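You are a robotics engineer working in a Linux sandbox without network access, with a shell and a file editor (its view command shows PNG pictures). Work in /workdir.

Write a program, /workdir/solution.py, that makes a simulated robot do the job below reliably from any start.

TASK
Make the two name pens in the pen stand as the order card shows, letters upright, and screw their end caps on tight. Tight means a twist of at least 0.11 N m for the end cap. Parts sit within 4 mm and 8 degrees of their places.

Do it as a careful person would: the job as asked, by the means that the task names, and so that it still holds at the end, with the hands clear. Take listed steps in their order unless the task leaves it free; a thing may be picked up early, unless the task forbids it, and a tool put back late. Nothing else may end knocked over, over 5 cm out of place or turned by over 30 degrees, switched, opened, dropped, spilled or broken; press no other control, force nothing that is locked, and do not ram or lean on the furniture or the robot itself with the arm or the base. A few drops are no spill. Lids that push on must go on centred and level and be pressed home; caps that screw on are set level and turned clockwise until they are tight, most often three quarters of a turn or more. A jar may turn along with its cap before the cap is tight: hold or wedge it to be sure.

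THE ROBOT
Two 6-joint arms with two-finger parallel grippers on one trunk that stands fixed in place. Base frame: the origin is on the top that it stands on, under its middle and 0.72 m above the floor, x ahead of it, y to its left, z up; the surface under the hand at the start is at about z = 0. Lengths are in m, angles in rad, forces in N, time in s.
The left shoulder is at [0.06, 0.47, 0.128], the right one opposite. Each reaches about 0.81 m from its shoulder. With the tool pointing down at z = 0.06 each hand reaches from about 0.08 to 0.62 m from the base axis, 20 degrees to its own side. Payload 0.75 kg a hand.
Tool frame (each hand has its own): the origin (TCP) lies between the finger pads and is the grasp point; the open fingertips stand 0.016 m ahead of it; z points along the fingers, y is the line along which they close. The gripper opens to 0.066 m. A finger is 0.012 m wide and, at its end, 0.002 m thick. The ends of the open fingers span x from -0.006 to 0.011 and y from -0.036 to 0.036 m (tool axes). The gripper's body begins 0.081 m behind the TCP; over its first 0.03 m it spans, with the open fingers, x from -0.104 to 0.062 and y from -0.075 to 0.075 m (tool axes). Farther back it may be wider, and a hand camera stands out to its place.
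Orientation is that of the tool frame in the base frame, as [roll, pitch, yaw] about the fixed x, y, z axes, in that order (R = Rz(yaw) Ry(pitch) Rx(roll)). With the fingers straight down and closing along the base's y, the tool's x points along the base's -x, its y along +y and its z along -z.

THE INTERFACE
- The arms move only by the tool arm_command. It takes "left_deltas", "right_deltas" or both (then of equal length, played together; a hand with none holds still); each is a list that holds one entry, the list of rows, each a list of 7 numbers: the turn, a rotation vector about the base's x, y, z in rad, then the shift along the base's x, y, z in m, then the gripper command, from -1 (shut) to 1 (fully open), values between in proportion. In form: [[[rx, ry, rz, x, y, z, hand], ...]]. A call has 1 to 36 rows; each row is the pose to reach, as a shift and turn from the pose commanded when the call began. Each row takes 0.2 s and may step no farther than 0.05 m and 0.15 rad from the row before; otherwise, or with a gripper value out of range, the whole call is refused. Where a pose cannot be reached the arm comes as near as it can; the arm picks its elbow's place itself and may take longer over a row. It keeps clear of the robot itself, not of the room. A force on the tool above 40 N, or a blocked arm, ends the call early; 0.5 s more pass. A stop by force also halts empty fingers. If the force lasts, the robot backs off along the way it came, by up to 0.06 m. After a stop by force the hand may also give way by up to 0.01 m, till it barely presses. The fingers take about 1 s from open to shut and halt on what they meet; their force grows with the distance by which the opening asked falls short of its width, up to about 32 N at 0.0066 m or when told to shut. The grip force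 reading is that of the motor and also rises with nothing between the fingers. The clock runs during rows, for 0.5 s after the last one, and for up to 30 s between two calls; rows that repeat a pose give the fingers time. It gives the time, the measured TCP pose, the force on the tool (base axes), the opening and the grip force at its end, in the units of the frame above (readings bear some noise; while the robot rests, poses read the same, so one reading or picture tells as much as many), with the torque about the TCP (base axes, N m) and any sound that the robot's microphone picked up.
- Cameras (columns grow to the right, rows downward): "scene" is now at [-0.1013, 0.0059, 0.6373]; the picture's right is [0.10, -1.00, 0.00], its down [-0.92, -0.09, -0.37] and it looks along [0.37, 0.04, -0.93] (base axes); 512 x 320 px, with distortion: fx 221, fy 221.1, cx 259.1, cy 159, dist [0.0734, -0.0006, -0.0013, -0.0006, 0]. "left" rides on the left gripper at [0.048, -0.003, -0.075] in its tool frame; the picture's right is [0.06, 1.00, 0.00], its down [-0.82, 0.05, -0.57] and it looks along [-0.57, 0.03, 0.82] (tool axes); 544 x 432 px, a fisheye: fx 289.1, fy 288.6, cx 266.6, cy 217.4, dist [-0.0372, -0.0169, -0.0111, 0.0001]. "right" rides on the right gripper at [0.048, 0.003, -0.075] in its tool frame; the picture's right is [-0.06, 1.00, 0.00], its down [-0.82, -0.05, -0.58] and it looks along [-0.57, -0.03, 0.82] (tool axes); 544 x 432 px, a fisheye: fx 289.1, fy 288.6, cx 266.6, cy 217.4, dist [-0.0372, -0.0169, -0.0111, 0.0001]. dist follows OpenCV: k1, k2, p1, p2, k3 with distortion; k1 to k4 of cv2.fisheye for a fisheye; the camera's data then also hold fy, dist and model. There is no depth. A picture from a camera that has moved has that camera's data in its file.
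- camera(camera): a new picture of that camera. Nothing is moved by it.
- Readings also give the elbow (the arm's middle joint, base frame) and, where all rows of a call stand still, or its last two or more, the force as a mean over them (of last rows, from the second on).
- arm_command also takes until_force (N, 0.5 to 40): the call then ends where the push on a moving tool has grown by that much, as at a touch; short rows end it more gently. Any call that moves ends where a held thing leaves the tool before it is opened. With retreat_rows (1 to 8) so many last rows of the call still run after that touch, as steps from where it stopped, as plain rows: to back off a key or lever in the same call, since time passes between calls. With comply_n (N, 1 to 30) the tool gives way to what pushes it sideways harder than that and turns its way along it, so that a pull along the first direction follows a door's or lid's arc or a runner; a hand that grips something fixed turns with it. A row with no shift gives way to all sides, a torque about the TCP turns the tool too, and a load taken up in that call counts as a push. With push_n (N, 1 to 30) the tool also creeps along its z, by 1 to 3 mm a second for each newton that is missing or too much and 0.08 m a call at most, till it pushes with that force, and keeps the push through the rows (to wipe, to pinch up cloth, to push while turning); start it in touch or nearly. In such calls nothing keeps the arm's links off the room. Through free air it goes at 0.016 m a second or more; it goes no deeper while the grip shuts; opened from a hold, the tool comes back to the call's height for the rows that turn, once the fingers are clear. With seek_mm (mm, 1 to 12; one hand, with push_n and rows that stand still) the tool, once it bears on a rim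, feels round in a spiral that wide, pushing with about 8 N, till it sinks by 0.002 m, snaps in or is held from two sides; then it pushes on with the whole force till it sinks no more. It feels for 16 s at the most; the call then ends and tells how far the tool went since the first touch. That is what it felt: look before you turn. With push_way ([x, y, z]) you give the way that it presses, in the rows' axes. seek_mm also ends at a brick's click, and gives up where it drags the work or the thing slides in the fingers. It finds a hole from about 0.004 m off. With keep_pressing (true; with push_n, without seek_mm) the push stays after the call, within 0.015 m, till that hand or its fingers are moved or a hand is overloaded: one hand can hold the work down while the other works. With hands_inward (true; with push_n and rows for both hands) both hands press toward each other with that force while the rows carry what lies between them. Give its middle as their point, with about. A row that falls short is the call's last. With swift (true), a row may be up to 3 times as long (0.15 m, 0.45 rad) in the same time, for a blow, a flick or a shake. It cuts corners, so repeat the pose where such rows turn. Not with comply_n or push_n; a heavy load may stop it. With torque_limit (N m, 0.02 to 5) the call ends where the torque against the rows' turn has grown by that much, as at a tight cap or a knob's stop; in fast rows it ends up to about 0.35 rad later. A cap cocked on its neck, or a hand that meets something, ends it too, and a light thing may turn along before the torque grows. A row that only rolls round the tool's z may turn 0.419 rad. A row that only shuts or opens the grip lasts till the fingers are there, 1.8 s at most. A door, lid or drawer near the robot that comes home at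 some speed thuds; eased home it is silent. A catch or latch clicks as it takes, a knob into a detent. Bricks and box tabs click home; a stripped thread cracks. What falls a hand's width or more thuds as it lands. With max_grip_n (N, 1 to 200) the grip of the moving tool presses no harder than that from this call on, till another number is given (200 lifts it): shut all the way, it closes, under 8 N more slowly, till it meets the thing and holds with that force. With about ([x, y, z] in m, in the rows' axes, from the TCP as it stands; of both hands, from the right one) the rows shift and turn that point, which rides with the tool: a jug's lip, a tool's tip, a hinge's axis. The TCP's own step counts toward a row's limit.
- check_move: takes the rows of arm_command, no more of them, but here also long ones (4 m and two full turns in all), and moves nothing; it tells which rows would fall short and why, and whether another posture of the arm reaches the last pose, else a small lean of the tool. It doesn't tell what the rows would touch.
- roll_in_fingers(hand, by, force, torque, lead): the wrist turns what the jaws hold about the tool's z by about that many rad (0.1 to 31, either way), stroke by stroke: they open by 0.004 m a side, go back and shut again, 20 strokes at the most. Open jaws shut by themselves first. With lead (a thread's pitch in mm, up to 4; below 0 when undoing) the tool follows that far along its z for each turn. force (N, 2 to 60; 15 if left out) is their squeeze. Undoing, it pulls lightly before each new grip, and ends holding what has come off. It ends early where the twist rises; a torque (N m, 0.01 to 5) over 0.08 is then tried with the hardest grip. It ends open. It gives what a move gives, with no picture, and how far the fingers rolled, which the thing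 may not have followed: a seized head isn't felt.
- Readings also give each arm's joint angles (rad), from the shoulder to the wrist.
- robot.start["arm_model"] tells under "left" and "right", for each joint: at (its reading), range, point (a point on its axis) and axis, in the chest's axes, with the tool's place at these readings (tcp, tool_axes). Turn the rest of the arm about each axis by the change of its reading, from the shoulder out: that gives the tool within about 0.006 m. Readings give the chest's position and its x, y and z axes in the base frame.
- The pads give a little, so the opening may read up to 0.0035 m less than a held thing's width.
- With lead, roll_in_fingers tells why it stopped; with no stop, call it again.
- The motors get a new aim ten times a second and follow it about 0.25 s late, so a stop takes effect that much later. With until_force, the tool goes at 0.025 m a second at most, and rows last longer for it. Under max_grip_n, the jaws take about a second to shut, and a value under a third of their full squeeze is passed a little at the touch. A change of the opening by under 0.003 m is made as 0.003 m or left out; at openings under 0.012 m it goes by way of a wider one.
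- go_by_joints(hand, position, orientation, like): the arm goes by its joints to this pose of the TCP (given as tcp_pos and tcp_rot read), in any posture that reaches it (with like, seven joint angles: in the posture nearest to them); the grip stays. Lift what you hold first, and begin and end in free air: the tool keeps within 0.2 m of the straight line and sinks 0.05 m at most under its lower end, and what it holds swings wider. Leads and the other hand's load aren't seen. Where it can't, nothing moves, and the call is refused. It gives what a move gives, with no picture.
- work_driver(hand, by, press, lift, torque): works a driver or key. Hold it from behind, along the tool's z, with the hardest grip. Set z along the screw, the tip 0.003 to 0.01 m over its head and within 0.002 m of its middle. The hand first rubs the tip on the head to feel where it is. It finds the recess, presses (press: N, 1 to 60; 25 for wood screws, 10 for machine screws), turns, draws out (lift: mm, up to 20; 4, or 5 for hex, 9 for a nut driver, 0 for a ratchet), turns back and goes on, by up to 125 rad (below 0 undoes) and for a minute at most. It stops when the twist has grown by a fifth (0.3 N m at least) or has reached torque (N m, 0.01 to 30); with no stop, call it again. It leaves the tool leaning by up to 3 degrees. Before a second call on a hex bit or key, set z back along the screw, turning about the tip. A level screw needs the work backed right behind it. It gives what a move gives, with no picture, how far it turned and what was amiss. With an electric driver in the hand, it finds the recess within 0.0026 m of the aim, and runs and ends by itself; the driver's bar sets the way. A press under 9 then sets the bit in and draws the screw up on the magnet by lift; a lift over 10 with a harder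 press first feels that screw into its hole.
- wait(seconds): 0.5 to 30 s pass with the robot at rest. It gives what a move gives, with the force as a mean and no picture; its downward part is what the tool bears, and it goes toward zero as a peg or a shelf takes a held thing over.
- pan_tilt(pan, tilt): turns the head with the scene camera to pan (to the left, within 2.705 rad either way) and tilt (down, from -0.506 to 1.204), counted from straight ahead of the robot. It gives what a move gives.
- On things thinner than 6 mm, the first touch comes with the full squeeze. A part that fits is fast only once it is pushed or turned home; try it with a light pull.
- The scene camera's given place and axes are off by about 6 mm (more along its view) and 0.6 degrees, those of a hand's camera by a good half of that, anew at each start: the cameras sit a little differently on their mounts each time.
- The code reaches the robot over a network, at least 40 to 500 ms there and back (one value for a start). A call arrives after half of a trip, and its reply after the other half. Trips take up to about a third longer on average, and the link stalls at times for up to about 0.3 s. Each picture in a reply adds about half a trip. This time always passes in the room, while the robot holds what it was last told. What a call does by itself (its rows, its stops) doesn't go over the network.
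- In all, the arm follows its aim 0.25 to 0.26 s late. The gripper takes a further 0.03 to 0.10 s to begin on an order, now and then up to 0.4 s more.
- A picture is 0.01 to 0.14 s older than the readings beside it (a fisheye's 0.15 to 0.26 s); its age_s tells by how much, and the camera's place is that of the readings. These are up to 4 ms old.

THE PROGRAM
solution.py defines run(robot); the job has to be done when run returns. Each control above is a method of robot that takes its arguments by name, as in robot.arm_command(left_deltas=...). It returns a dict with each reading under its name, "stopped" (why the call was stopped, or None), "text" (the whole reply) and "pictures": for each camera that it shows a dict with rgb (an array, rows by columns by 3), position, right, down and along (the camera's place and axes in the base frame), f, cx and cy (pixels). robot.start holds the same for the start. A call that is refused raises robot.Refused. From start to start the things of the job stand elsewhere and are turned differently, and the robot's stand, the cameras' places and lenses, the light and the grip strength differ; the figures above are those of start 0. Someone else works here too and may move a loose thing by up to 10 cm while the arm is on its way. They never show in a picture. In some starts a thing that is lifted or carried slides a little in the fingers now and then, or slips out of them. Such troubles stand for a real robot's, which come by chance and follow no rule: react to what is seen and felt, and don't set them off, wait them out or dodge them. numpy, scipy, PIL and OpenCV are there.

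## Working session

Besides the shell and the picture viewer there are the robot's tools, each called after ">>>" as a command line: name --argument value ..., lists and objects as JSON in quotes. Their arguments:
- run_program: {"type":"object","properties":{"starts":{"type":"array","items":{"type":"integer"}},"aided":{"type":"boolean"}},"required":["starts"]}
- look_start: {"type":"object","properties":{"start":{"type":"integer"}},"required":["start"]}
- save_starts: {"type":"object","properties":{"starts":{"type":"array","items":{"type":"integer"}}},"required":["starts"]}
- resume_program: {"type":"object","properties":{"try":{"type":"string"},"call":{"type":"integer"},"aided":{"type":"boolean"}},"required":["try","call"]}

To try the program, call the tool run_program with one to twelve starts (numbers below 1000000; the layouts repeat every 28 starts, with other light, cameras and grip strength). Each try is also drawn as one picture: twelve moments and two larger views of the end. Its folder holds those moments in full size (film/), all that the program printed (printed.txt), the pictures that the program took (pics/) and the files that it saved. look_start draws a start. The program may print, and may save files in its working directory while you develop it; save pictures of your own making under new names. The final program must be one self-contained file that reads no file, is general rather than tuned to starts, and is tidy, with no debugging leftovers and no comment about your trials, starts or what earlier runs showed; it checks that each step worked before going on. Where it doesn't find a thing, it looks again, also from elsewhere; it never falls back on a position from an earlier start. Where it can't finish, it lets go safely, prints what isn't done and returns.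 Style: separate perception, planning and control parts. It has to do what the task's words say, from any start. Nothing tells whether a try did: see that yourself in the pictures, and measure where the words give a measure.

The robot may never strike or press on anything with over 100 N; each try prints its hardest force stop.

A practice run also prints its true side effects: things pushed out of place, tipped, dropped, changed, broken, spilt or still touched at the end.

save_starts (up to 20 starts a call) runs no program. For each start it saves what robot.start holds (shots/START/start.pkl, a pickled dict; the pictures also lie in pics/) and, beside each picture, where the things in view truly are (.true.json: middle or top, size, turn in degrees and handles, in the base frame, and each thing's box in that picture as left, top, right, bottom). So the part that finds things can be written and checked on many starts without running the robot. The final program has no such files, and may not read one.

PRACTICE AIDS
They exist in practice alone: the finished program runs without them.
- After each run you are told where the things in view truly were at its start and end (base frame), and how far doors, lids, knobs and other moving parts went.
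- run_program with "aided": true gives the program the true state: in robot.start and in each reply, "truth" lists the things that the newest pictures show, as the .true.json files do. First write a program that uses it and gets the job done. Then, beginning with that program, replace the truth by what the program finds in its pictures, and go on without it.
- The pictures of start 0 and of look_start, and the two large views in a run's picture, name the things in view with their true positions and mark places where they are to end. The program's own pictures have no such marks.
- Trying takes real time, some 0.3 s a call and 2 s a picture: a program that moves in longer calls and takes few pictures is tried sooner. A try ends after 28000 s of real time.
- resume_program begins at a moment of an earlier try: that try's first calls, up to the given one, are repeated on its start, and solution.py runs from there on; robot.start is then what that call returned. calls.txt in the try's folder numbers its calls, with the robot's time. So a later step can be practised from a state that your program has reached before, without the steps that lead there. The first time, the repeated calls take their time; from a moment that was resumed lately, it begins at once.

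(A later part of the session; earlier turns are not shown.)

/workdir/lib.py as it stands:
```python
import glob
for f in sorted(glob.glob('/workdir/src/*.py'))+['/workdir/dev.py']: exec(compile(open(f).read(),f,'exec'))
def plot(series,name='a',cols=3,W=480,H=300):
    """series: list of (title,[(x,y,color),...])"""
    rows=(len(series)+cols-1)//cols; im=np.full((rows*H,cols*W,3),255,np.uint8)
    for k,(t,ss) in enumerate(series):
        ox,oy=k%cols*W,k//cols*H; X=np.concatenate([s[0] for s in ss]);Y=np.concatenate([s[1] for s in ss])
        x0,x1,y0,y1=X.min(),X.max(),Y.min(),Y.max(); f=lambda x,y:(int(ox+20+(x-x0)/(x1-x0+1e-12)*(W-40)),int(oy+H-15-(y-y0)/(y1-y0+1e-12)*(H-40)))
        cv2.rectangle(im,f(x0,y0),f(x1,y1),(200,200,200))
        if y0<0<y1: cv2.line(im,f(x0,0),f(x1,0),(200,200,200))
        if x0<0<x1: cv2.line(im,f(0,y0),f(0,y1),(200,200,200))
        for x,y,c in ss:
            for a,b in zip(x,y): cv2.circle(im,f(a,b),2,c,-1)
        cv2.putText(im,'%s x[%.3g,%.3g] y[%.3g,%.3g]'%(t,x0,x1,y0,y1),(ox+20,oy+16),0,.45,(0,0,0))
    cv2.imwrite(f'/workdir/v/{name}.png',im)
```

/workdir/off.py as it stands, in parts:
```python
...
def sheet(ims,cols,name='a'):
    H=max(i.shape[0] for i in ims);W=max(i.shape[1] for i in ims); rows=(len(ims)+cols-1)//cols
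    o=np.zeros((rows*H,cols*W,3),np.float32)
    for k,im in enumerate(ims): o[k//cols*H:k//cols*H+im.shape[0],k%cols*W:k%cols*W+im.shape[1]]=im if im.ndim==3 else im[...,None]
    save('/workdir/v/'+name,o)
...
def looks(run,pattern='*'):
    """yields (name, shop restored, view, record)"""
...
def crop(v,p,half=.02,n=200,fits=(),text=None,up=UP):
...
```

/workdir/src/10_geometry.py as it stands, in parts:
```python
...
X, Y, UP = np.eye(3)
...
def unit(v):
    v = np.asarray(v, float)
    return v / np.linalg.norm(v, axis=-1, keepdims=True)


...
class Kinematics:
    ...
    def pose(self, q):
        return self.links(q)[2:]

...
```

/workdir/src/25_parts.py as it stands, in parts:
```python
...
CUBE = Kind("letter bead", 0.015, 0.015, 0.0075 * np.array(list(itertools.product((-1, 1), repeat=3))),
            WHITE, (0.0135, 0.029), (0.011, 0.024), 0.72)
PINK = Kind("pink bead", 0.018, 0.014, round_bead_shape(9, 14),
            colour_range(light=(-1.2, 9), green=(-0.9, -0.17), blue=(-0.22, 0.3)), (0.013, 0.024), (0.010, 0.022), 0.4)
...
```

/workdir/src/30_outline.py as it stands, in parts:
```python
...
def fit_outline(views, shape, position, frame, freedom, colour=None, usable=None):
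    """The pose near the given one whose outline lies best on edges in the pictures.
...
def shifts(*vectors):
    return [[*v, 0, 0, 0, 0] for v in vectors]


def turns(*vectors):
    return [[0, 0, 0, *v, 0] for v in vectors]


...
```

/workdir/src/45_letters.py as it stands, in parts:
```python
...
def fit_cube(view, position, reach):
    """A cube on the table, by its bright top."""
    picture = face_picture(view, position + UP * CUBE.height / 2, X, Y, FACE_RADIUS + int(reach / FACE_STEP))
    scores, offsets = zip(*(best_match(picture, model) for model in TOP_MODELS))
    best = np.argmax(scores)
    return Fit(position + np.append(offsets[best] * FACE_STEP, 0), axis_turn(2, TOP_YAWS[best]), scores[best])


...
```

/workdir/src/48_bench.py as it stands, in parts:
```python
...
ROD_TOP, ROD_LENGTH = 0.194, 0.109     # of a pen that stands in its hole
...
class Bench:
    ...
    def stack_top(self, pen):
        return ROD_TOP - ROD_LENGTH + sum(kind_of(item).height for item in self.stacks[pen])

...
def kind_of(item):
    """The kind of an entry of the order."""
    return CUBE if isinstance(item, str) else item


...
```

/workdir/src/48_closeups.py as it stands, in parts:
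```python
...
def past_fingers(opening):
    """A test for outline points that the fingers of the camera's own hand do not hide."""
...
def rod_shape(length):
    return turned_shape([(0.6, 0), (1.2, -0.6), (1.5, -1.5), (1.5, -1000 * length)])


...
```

```bash
cd /workdir && cat src/45_letters.py; cat off.py; cat t_job.py; cat t_plan.py; ls; ls runs 2>/dev/null | tail -20
```

```text
# ---- Letter beads: their faces, and what is written on them

LETTERS = "PEBLSOT"
FACE_STEP, FACE_RADIUS = 0.0004, 26    # faces are compared as pictures of 53 by 53 steps


def arc(x, y, half_width, half_height, start, end):
    angles = np.radians(np.linspace(start, end, 16))
    return [*zip(x + half_width * np.cos(angles), y + half_height * np.sin(angles))]


# Middle lines of the letters' strokes, in mm from the middle of the face, y up.
STROKES = {
    "P": [[(-2.4, -4.4), (-2.4, 3.7), *arc(0.7, 1.5, 2.3, 2.2, 90, -90), (-2.4, -0.7)]],
    "E": [[(3.3, 3.7), (-2.4, 3.7), (-2.4, -3.7), (3.5, -3.7)], [(-2.4, 0.1), (3.0, 0.1)]],
    "B": [[(-2.7, 0.1), (-2.7, 3.7), *arc(0.6, 1.9, 2.0, 1.8, 90, -90), (-2.7, 0.1)],
          [(-2.7, 0.1), (-2.7, -3.7), *arc(0.8, -1.8, 2.2, 1.9, -90, 90)]],
    "L": [[(-2.2, 4.4), (-2.2, -3.7), (3.3, -3.7)]],
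    "S": [arc(0, 2.0, 2.5, 1.8, 15, 255) + arc(0, -1.9, 2.8, 1.9, 75, -170)],
    "O": [arc(0, 0, 3.5, 3.8, 0, 180) + arc(0, 0, 3.5, 3.8, 180, 360)],
    "T": [[(-3.7, 3.7), (3.7, 3.7)], [(0, 3.7), (0, -4.4)]],
}
FACE_SPAN = np.arange(-FACE_RADIUS, FACE_RADIUS + 1) * FACE_STEP
FACE_NORMALS = np.vstack([np.eye(3), -np.eye(3)])


def disc(radius):
    return np.clip(0.5 + (radius - np.hypot(*np.meshgrid(FACE_SPAN, FACE_SPAN))) / 0.0008, 0, 1).astype(np.float32)


def letter_ink(letter):
    ink = np.zeros((8 * len(FACE_SPAN),) * 2, np.uint8)
    for stroke in STROKES[letter]:
        points = (np.array(stroke) * [1, -1.04] * 0.001 / FACE_STEP + FACE_RADIUS + 0.5) * 8
        cv2.polylines(ink, [points.astype(np.int32)], False, 1, thickness=int(8 * 0.0018 / FACE_STEP))
    return cv2.resize(ink.astype(np.float32), None, fx=1 / 8, fy=1 / 8, interpolation=cv2.INTER_AREA)


def top_model(yaw):
    edge = np.abs(grid(np.zeros(3), X, Y, FACE_SPAN, FACE_SPAN) @ axis_turn(2, yaw)).max(-1)
    return np.clip(0.5 + (0.0073 - edge) / 0.0008, 0, 1).astype(np.float32) - 1.3 * disc(0.0018)


INKS = [letter_ink(letter) for letter in LETTERS]
TOP_YAWS = np.radians(np.arange(0, 90, 3))
TOP_MODELS = [top_model(yaw) for yaw in TOP_YAWS]


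def best_match(picture, model):
    """The best correlation of a model with a picture, and its offset from the middle in rows and columns."""
    scores = np.pad(cv2.matchTemplate(picture, model, cv2.TM_CCOEFF_NORMED), 1, "reflect")
    row, column = np.add(np.unravel_index(scores[1:-1, 1:-1].argmax(), np.subtract(scores.shape, 2)), 1)
    before, peak, after = np.transpose([scores[row - 1:row + 2, column], scores[row, column - 1:column + 2]])
    fine = 0.5 * (before - after) / np.minimum(before - 2 * peak + after, -1e-9)
    return peak[0], [row, column] + fine - (np.array(scores.shape) - 1) / 2


def face_picture(view, centre, down, right, radius):
    span = np.arange(-radius, radius + 1) * FACE_STEP
    return np.sqrt(view.sample(grid(centre, down, right, span, span))[..., 2].clip(0))


def unshaded(picture):
    return picture - cv2.GaussianBlur(picture, (0, 0), 5)


def fit_cube(view, position, reach):
    """A cube on the table, by its bright top."""
    picture = face_picture(view, position + UP * CUBE.height / 2, X, Y, FACE_RADIUS + int(reach / FACE_STEP))
    scores, offsets = zip(*(best_match(picture, model) for model in TOP_MODELS))
    best = np.argmax(scores)
    return Fit(position + np.append(offsets[best] * FACE_STEP, 0), axis_turn(2, TOP_YAWS[best]), scores[best])


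def read_cube(view, position, frame):
    """Evidence for each letter (columns) with each of the cube's faces (rows) as its upper one."""
    evidence, axes = np.zeros((len(FACE_NORMALS), len(LETTERS))), FACE_NORMALS @ frame.T
    sight, pixel = unit(view.position - position), view.pixel_size(position)
    for normal in axes[axes @ sight > 0.25]:
        weight = min(1.0, (CUBE.width * (normal @ sight) / pixel / 20) ** 2)
        for row, up in zip(evidence, axes):
            is_end = abs(up @ normal) > 0.5
            up = axes[np.argmin(np.abs(axes @ normal))] if is_end else up
            right = np.cross(up, normal)
            picture = face_picture(view, position + normal * CUBE.width / 2, -up, right, 17)
            picture = unshaded(np.minimum(picture, np.percentile(picture[4:-4, 4:-4], 80)))
            blurs = [0.6 * pixel / FACE_STEP / np.linalg.norm(np.cross(sight, way)) for way in (right, up)]
            models = [unshaded(cv2.GaussianBlur(-ink, (0, 0), blurs[0], sigmaY=blurs[1])[9:-9, 9:-9])[3:-3, 3:-3]
                      for ink in ([disc(0.0018)] if is_end else INKS)]
            row -= weight * np.log(1.02 - np.maximum([best_match(picture, model)[0] for model in models], 0) ** 2)
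    return evidence
from lib import *
from lib import _Workshop
import json
def truth(s):
    seen={}
    for c in ['scene','left','right']:
        for t in json.load(open(f'/workdir/shots/{s%28}/pics/000_{c}.true.json'))['things']: seen[(t['name'],tuple(t['centre']))]=t
    return list(seen.values())
NAMES={'letter bead':CUBE,'pink round bead':PINK,'yellow round bead':YELLOW,'end cap':CAP,'teal pen':TEAL,'purple pen':PURPLE}
class Dummy:
    def __init__(s,start): s.start=start
def load(run):
    start,calls=pickle.load(open(f'/workdir/runs/{run}/calls.pkl','rb'))
    w=_Workshop(Dummy(start)); views=[]; scenes=[w.first_view]
    for name,k,r in calls:
        if name=='camera':
            c=k['camera']
            if c=='scene': scenes.append(w.head.view_of(r['pictures'][c]))
            else:
                a=w.arms[SIDES.index(c)]; views.append((a,r['pictures'][c]))
        else:
            for a in w.arms: a.take_readings(r)
    return w,scenes,[a.view_of(p) for a,p in views],calls
def sheet(ims,cols,name='a'):
    H=max(i.shape[0] for i in ims);W=max(i.shape[1] for i in ims); rows=(len(ims)+cols-1)//cols
    o=np.zeros((rows*H,cols*W,3),np.float32)
    for k,im in enumerate(ims): o[k//cols*H:k//cols*H+im.shape[0],k%cols*W:k%cols*W+im.shape[1]]=im if im.ndim==3 else im[...,None]
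    save('/workdir/v/'+name,o)
def calibrated(run):
    w,scenes,views,calls=load(run); e,h=pickle.load(open(f'/workdir/runs/{run}/cal.pkl','rb'))
    for a,x in zip(w.arms,e): a.kin.set_errors(x)
    w.head.errors=h
    for v in views+scenes: v.update()
    w.bench.card,w.bench.holes=find_card(scenes[1]),find_stand(scenes[1])
    return w,scenes,views,calls
_W={}
def looks(run,pattern='*'):
    """yields (name, shop restored, view, record)"""
    d=glob.glob(f'/workdir/runs/{run}*')[0]
    if d not in _W: _W[d]=_Workshop(Dummy(pickle.load(open(d+'/start.pkl','rb'))))
    w=_W[d]
    for f in sorted(glob.glob(f'{d}/looks/{pattern}.pkl')):
        r=pickle.load(open(f,'rb')); restore(w,r['state']); p=dict(r['picture']); p['rgb']=cv2.imdecode(p['rgb'],1)
        a=None if r['camera']=='scene' else w.arms[SIDES.index(r['camera'])]
        yield os.path.basename(f)[:-4],w,View(p,a.gain,a,a.q) if a else w.head.view_of(p),r
def crop(v,p,half=.02,n=200,fits=(),text=None,up=UP):
    d=unit(p-v.position); r=unit(np.cross(d,up)); dn=np.cross(d,r); u=np.linspace(-half,half,n); im=np.ascontiguousarray(v.sample(grid(p,dn,r,u,u)))
    for k,(sh,f) in enumerate(fits):
        P,_=outline(v,f.position+sh@f.frame.T,36)
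        for x in P:
            x=v.position+(x-v.position)*((p-v.position)@d)/((x-v.position)@d)-p; cv2.circle(im,(int(round((x@r/half+1)*(n-1)/2)),int(round((x@dn/half+1)*(n-1)/2))),1,[(255,0,0),(0,0,255)][k%2],-1)
    if text: cv2.putText(im,text,(2,12),0,.42,(255,255,0))
    return im
from t_plan import *
import lib
class Fake:
    Refused=KeyError
def dry(s,seed=0,verbose=True):
    w=world(s); b=w.bench; out=[]; t0=time.time(); cubes=[p for p in b.parts if p.kind is CUBE]; seq={TEAL:cubes[:6],PURPLE:cubes[6:]}; rng=np.random.default_rng(seed)
    for a in w.arms:
        a.q=park_posture(a.kin); e=rng.normal(0,.6,len(a.kin.errors))*Kinematics.ERROR_SPREAD*(seed>0); a.kin.set_errors(e)
        def follow(chain,pace,rest=1,a=a):
            assert np.isfinite(chain).all(); a.q=np.array(chain[-1]); a.command=a.q
        a.follow=follow; a.set_command=lambda q:None
    def opening(a,x): a.ask_opening(x); a.opening=x
    def take(plan,part):
        a=plan.arm; w.park(a.partner); opening(a,open_width(part.kind)); h=hold_for(part,plan.tool); p=part.position-plan.tool@h.point
        w.reach(a,p+HOVER*UP,plan.tool); b.parts.remove(part); a.hold=h; opening(a,part.kind.width); return a
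    def aside(a,pen):
        a.hold.letters=part.letters
        stop=w.planner(pen).resting_place(a,a.hold,w.rng)[1]
        if stop is None: raise Trouble('no stop')
        pos,tool=a.hold.tool_pose(stop.position,stop.frame); w.reach(a,pos+HOVER*UP,tool); opening(a,open_width(a.hold.kind)); stop.letters=a.hold.letters; a.hold=None; b.parts.append(stop); return stop
    caps=[p for p in b.parts if p.kind is CAP]; b.parts.append(Part(CAP,np.array([.02,-.27,.007])))
    for c,l in zip(cubes,'ELBBEPTOOS'): c.letters=np.eye(7)[LETTERS.index(l)]*5
    b.order=choose_order(w.arms,b); out.append(b.order[0].name[0])
    for part in list(b.parts):
        pen=b.pen_of(part) or b.order[1]
        p=w.planner(pen,part).plan_ahead(w.rng)
        if p:
            out.append('<%s %.1f>'%(part.kind.name[:3],p.cost)); stop=aside(take(p,part),pen); seq[pen]=[stop if x is part else x for x in seq[pen]]
    for pen,items in [(pen,[pen,*ORDER[pen],CAP]) for pen in b.order]:
        for item in items:
            c=[p for p in b.parts if p.kind is item] if not isinstance(item,str) else seq[pen][:1]
            if isinstance(item,str): seq[pen]=seq[pen][1:]
            nm=item if isinstance(item,str) else item.name[:3]
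            try:
                if not c: raise Trouble('-')
                for _ in range(3):
                    p,part=min(((Planner(w.arms,b,pen,x).plan(w.rng),x) for x in c),key=lambda e:e[0].cost)
                    if p.cost>3.5+3*(item is CAP) or not p.direct: out.append('%s%s%s%.1f'%(nm,'' if p.arm is None else p.arm.side[0].upper(),'*' if not p.direct else ':',p.cost))
                    if not np.isfinite(p.cost): b.parts.remove(part); raise Trouble('inf %s'%part.position.round(2).tolist())
                    a=take(p,part)
                    if p.direct: break
                    c=[aside(a,pen)]
                h=a.hold; pl=w.planner(pen); hole=b.holes[pen]
                if item is pen:
                    opening(a.partner,.066); tool,q=pl.for_standing(a,h,w.rng)
                    if q is None: raise Trouble('no witness')
                    w.reach(a,hole-tool@h.foot()+.045*UP,tool); w.travel(a.partner,q); a.glide(hole-tool@h.foot()-.014*UP-.045*unit(tool[:,2]*[1,1,0]),tool)
                elif item is CAP:
                    cost,frame,ht=pl.for_screwing(a,h); out.append('s%.1f'%cost); opening(a.partner,.034); w.park(a); hp=hole*[1,1,0]+(SEATED+PEN_GRIP)*UP-ht@STEADY_POINT
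                    w.reach(a.partner,hp-.04*unit(ht[:,2]*[1,1,0]),ht); qq=a.partner.q; a.partner.glide(hp,ht); w.travel(a,frame-[0,.075,0,0,0,0]); a.hold=None; w.park(a); a.partner.q=qq
                else:
                    cost,frame=least(*pl.at_pen(a,h)); pos,tool=h.tool_pose(hole*[1,1,0]+(ROD_TOP+.035)*UP,frame); w.reach(a,pos+SIDE_STEP*tool[:,1],tool); a.glide(pos,tool)
                a.hold=None; opening(a,open_width(kind_of(item)))
            except Trouble as e:
                if str(e)!='-': out.append('[%s: %s]'%(nm,e))
                for a in w.arms: a.hold=None; a.q=park_posture(a.kin)
            if item is pen: b.stacks[pen]=[]
            else: b.stacks[pen].append(item)
    try:
        for a in w.arms: w.park(a)
    except Trouble as e: out.append('[end %s]'%e)
    print(s,' '.join(out),'%.0fs'%(time.time()-t0),flush=True)
if __name__=='__main__':
    for s in eval(sys.argv[1]): dry(s,int(sys.argv[2])*(s+1))
from off import *
from off import _Workshop
def world(s):
    w=_Workshop(Dummy(pickle.load(open(f'shots/{s}/start.pkl','rb')))); b=w.bench; T=truth(s); b.card=find_card(w.first_view); b.holes=find_stand(w.first_view)
    for t in T:
        k=NAMES.get(t['name'])
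        if k in PENS: F=pen_frame(np.radians(t['yaw']-90)); b.parts.append(Part(k,np.array(t['centre'][:2]+[.0055])-.05*F[:,2],F))
        elif k: b.parts.append(Part(k,np.array(t['centre'][:2]+[resting_height(k)]),axis_turn(2,np.radians(t['yaw']))))
    S=np.array([p for sp,p in sightings(w.first_view) if sp.kind in (CUBE,PINK,YELLOW)]); T_=np.array([p.position for p in b.parts if p.kind not in PENS]); D=cdist(S,T_)
    off=(T_[D.argmin(1)]-S)[D.min(1)<.03]; off=np.median(off,0)*[1,1,0]
    for k in b.holes: b.holes[k]=b.holes[k]+off
    return w
if __name__=='__main__':
  for s in range(int(sys.argv[1]),int(sys.argv[2])):
    for order in ((TEAL,PURPLE),(PURPLE,TEAL)):
        w=world(s); b=w.bench; out=[]; t=time.time(); cubes=[p for p in b.parts if p.kind is CUBE]; seq={TEAL:cubes[:6],PURPLE:cubes[6:]}
        for pen in order:
            for item in [pen,*ORDER[pen],CAP]:
                c=[p for p in b.parts if p.kind is item] if not isinstance(item,str) else seq[pen][:1]
                if isinstance(item,str): seq[pen]=seq[pen][1:]
                if not c and item is CAP: c=[Part(CAP,np.array([.33,-.38,.007]))]; b.parts+=c
                if c:
                    part=c[0]; p=Planner(w.arms,b,pen,part).plan(w.rng); b.parts.remove(part)
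                    if p.cost>3 or p.stopover or item in PENS: out.append('%s%s%s%.1f'%(item if isinstance(item,str) else item.name[:3],'' if p.arm is None else p.arm.side[0].upper(),'*' if p.stopover else ':',p.cost))
                if item is pen: b.stacks[pen]=[]
                else: b.stacks[pen].append(item)
        print(s,((b.holes[TEAL]+b.holes[PURPLE])/2)[:2].round(2),' '.join(out),'%.0fs'%(time.time()-t),flush=True)
E2.pkl
T2.pkl
__pycache__
base0.py
cal0.py
dev.py
ed.py
exp
exp0.py
exp1.py
faces.pkl
geo0.py
lib.py
mk.sh
mont.py
off.py
old
pics
runs
self.pkl
shots
solution.py
src
start0
t.py
t_cal.py
t_col.py
t_fin.py
t_fix.py
t_job.py
t_lag.py
t_let.py
t_let2.py
t_map.py
t_mod.py
t_plan.py
t_room.py
t_self.py
t_spots.py
t_tip.py
t_tone.py
t_top.py
t_top2.py
v
036_start7
037_start2
038_start12
038_start3
039_start2
039_start3
040_start2
040_start3
040_start7
041_start2
041_start3
041_start7
042_start2
042_start3
042_start7
043_start7
044_start7
045_start7
046_start7
047_start2
```

```bash
cd /workdir && awk '/end cap/,0' runs/042_start2/log.txt | head -70 | cut -c1-200; ls runs/042_start2/looks | grep -c thread; ls runs/*/looks | grep -c thread
```

```text
326 ===== teal pen end cap t 449
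326 plan end cap right 3.8 [0.111, -0.269, 0.007] [0.16, 0.0, 0.007]
329 inspect end cap 0.30 [1.6 3.1 0. ] 0
331 inspect end cap 0.32 [-1.7 -2.4  0. ] 0
335 inspect end cap 0.39 [-0.6 -1.6  0. ] 0
336 grip 0.0126 [-1.9 -1.2  0.5]
338 hold 0.48 [ 0.2 -0.2  0.1] -0.34
340 hold 0.45 [ 0.  -0.2  0. ] -0.22
345 plan end cap left 2.8 [0.16, -0.004, 0.007] None
348 inspect end cap 0.34 [ 3.6 -1.2  0. ] 0
350 inspect end cap 0.42 [-2.9  1.2  0. ] 0
355 inspect end cap 0.54 [-0.3 -1.   0. ] 0
356 grip 0.0126 [-0.8  0.5  0.7]
358 hold 0.69 [-0.1  0.3 -0.1] -0.13
363 steady 0.60 1.7824405070470433 [1.5 0.7 1.6]
365 steady 0.62 0.10494194290692353 [0.4 0.4 2.5]
370 hold 0.62 [-0.   0.2 -0. ] -0.23
370 top 0.42 [ -2.1   6.  140.3]
374 over [-0.2  0.5  8.4]
375 dip [ 0.2 -0.6  4.7]
377 stroke 1.79 0.0126 [ 1.2 -0.6  4.4]
378 pull [ 0.9 -0.7  4.6]
384 regrip 0.41 [ 2.1  1.3 -1. ]
387 regrip 0.43 [-0.   0.2  0.5]
389 stroke 1.79 0.0129 [ 1.5 -1.2  3.4]
393 regrip 0.41 [ 1.3  2.  -0.1]
397 regrip 0.43 [ 0.1  0.2 -1.5]
399 stroke 1.78 0.0126 [1.2 0.1 5.4]
403 regrip 0.42 [ 1.4  1.  -2.6]
406 regrip 0.43 [ 0.4 -0.1 -1.3]
408 stroke 1.79 0.0126 [0.7 0.4 5.6]
412 regrip 0.41 [ 1.9  1.5 -2.1]
414 regrip 0.45 [-0.2 -0.3 -0.6]
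416 stroke 1.79 0.0129 [0.9 0.2 4.5]
420 regrip 0.41 [ 1.2  1.6 -0.5]
423 regrip 0.43 [-0.2 -0.8 -0.8]
425 stroke 1.79 0.0122 [1.2 0.4 5.5]
429 regrip 0.42 [ 1.9  1.5 -2.8]
431 regrip 0.43 [ 0.1 -0.5 -1.2]
433 STOP stopped in row 9 (left hand): the torque grew by the amount asked; the commanded pose is now the measured one
433 stroke 1.60 0.0129 [0.9 0.3 5. ]
438 regrip 0.41 [ 3.3  2.  -1.3]
442 regrip 0.44 [-0.7  0.1  1.3]
444 STOP stopped in row 3 (left hand): the torque grew by the amount asked; the commanded pose is now the measured one
444 stroke -1.62 0.0126 [3.  0.9 3.1]
451 ===== purple pen purple pen t 612
451 plan purple pen right 1.7 [0.382, -0.305, 0.005] None
454 inspect purple pen 0.56 [0.4 2.8 0. ] 0
456 inspect purple pen 0.56 [0.2 0.1 0. ] 0
463 inspect purple pen 0.55 [-0.1 -0.4  0. ] 0
464 grip 0.0115 [-0.3  0.9  1.7]
471 barrel [-0.7  0.1 25.8] [-0.4 -0.3  0. ] [ 0.  -0.1 25.7]
474 barrel [ 0.4 -0.   9.9] [-0.2  0.2  0. ] [ 0.5 -0.5  9.9]
486 barrel [0.4 0.7 1.1] [ 0.9  0.7 -0. ] [0.1 0.8 2.6]
498 barrel [-0.1  1.   1.3] [ 0.4 -0.5  0. ] [0.4 1.  2.6]
506 barrel [0.3 0.3 3.1] [ 0.7 -0.2  0. ] [0.2 0.4 3.7]
507 dip [ 0.1 -0.7 -4.9]
509 in [  0.5   0.2 -24.3]
512 ===== purple pen yellow bead t 683
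512 plan yellow bead right 1.1 [0.44, 0.026, 0.011] None
513 plan yellow bead right 1.1 [0.44, 0.026, 0.011] None
513 plan yellow bead right 1.1 [0.44, 0.026, 0.011] None
513 plan yellow bead right 1.1 [0.44, 0.026, 0.011] None
38
108
```

```bash
cd /workdir && cat > t_stack.py <<'E'
from off import *
def on_rod(hole,tip,z):
    return (hole+(tip-hole)*(z-0.025)/(tip[2]-0.025))*[1,1,0]+z*UP
def test(v,hole,tip,kind,top):
    c=on_rod(hole,tip,top-kind.height/2)
    if kind is CUBE:
        c=on_rod(hole,tip,top)-UP*.0075; f=fit_cube(v,c,0.004)
    else:
        f=fit_outline([v],kind.shape,c,np.eye(3),shifts(X*.004,Y*.004),kind.colour,past_fingers(v.arm.opening))
    return '%.2f/%.1f'%(f.score,np.linalg.norm(f.position-c)*1e3)
ims=[]
for run in sys.argv[1:]:
  prev=None
  for name,w,v,r in looks(run,'*thread*'):
    if v.arm.hold: continue
    b=w.bench; pen=min(b.stacks,key=lambda p:np.linalg.norm((b.holes[p]-v.arm.pose()[0])[:2])); hole=b.holes[pen]; st=b.stacks[pen]; top=b.stack_top(pen)
    t0=hole*[1,1,0]+ROD_TOP*UP
    fr=shifts(X*.007,Y*.007)+turns(X*.03,Y*.03)
    f=fit_outline([v],rod_shape(min(ROD_TOP-top-.003,.025)),t0,np.eye(3),fr,None,lambda view,points,normals:normals[:,2]>-.3)
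    tip=f.position; k=kind_of(st[-1])
    print(run,name,st[-1] if k is CUBE else k.name,'tip %.2f'%f.score,(tip-t0)[:2]*1e3,'now',test(v,hole,tip,k,top),'next',[test(v,hole,tip,kk,top+kk.height) for kk in (CUBE,PINK)],'before',len(st)>1 and test(v,hole,tip,kind_of(st[-2]),top-k.height),'ang %.0f'%np.degrees(np.arccos(unit(v.position-on_rod(hole,tip,top))[2])))
    ims.append(crop(v,on_rod(hole,tip,(top+.194)/2),.04,200,[(rod_shape(.02),f)]))
sheet(ims,6)
E
python3 t_stack.py 042_start2 042_start3 042_start7 041_start2 041_start3 041_start7 040_start2 040_start3 2>&1 | tail -40
```

```text
042_start2 0115_thread_right E tip 0.65 [-1.1 -1.2] now 0.82/2.1 next ['0.80/3.5', '0.08/1.8'] before False ang 20
042_start2 0156_thread_left L tip 0.64 [-2.5  3.3] now 0.85/1.8 next ['0.44/4.0', '0.06/2.8'] before 0.77/4.0 ang 22
042_start2 0183_thread_left B tip 0.63 [-2.8  3.3] now 0.83/2.3 next ['0.34/4.0', '0.06/3.3'] before 0.73/3.7 ang 24
042_start2 0218_thread_left B tip 0.66 [-3.1  3.8] now 0.81/1.9 next ['0.34/4.0', '0.06/3.5'] before 0.66/4.0 ang 26
042_start2 0252_thread_left E tip 0.54 [-3.5  1.4] now 0.83/3.6 next ['0.31/4.0', '0.05/1.1'] before 0.67/3.7 ang 28
042_start2 0289_thread_right P tip 0.64 [-5.  -1.1] now 0.80/3.6 next ['0.57/4.0', '0.06/1.5'] before 0.17/3.9 ang 31
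042_start2 0326_thread_left pink bead tip 0.45 [-3.9  3.6] now 0.56/2.9 next ['0.15/1.2', '0.15/1.0'] before 0.39/4.4 ang 32
042_start7 0210_thread_left E tip 0.60 [1.7 1.2] now 0.87/1.1 next ['0.87/4.0', '0.07/0.6'] before False ang 20
042_start7 0235_thread_left L tip 0.57 [ 1.9 -0.1] now 0.86/1.1 next ['0.78/4.1', '0.06/0.6'] before 0.51/4.0 ang 22
042_start7 0263_thread_left B tip 0.59 [-0.3  1.6] now 0.86/1.1 next ['0.42/4.0', '0.06/2.1'] before 0.64/4.0 ang 24
040_start2 0120_thread_right E tip 0.71 [-0.5  0.2] now 0.83/0.8 next ['0.55/4.0', '0.08/2.1'] before False ang 20
040_start2 0150_thread_left L tip 0.63 [0.2 0.9] now 0.84/0.2 next ['0.59/4.0', '0.06/1.7'] before 0.61/4.0 ang 22
040_start2 0206_thread_left B tip 0.61 [ 1.9 -0.3] now 0.84/0.8 next ['0.42/4.0', '0.06/2.3'] before 0.55/4.0 ang 24
040_start2 0232_thread_left B tip 0.58 [ 5.3 -0.4] now 0.78/1.4 next ['0.43/4.1', '0.07/2.1'] before 0.39/4.0 ang 27
040_start2 0258_thread_left E tip 0.68 [-4.2 -0.1] now 0.80/1.3 next ['0.33/4.0', '0.07/2.7'] before 0.28/2.6 ang 29
```

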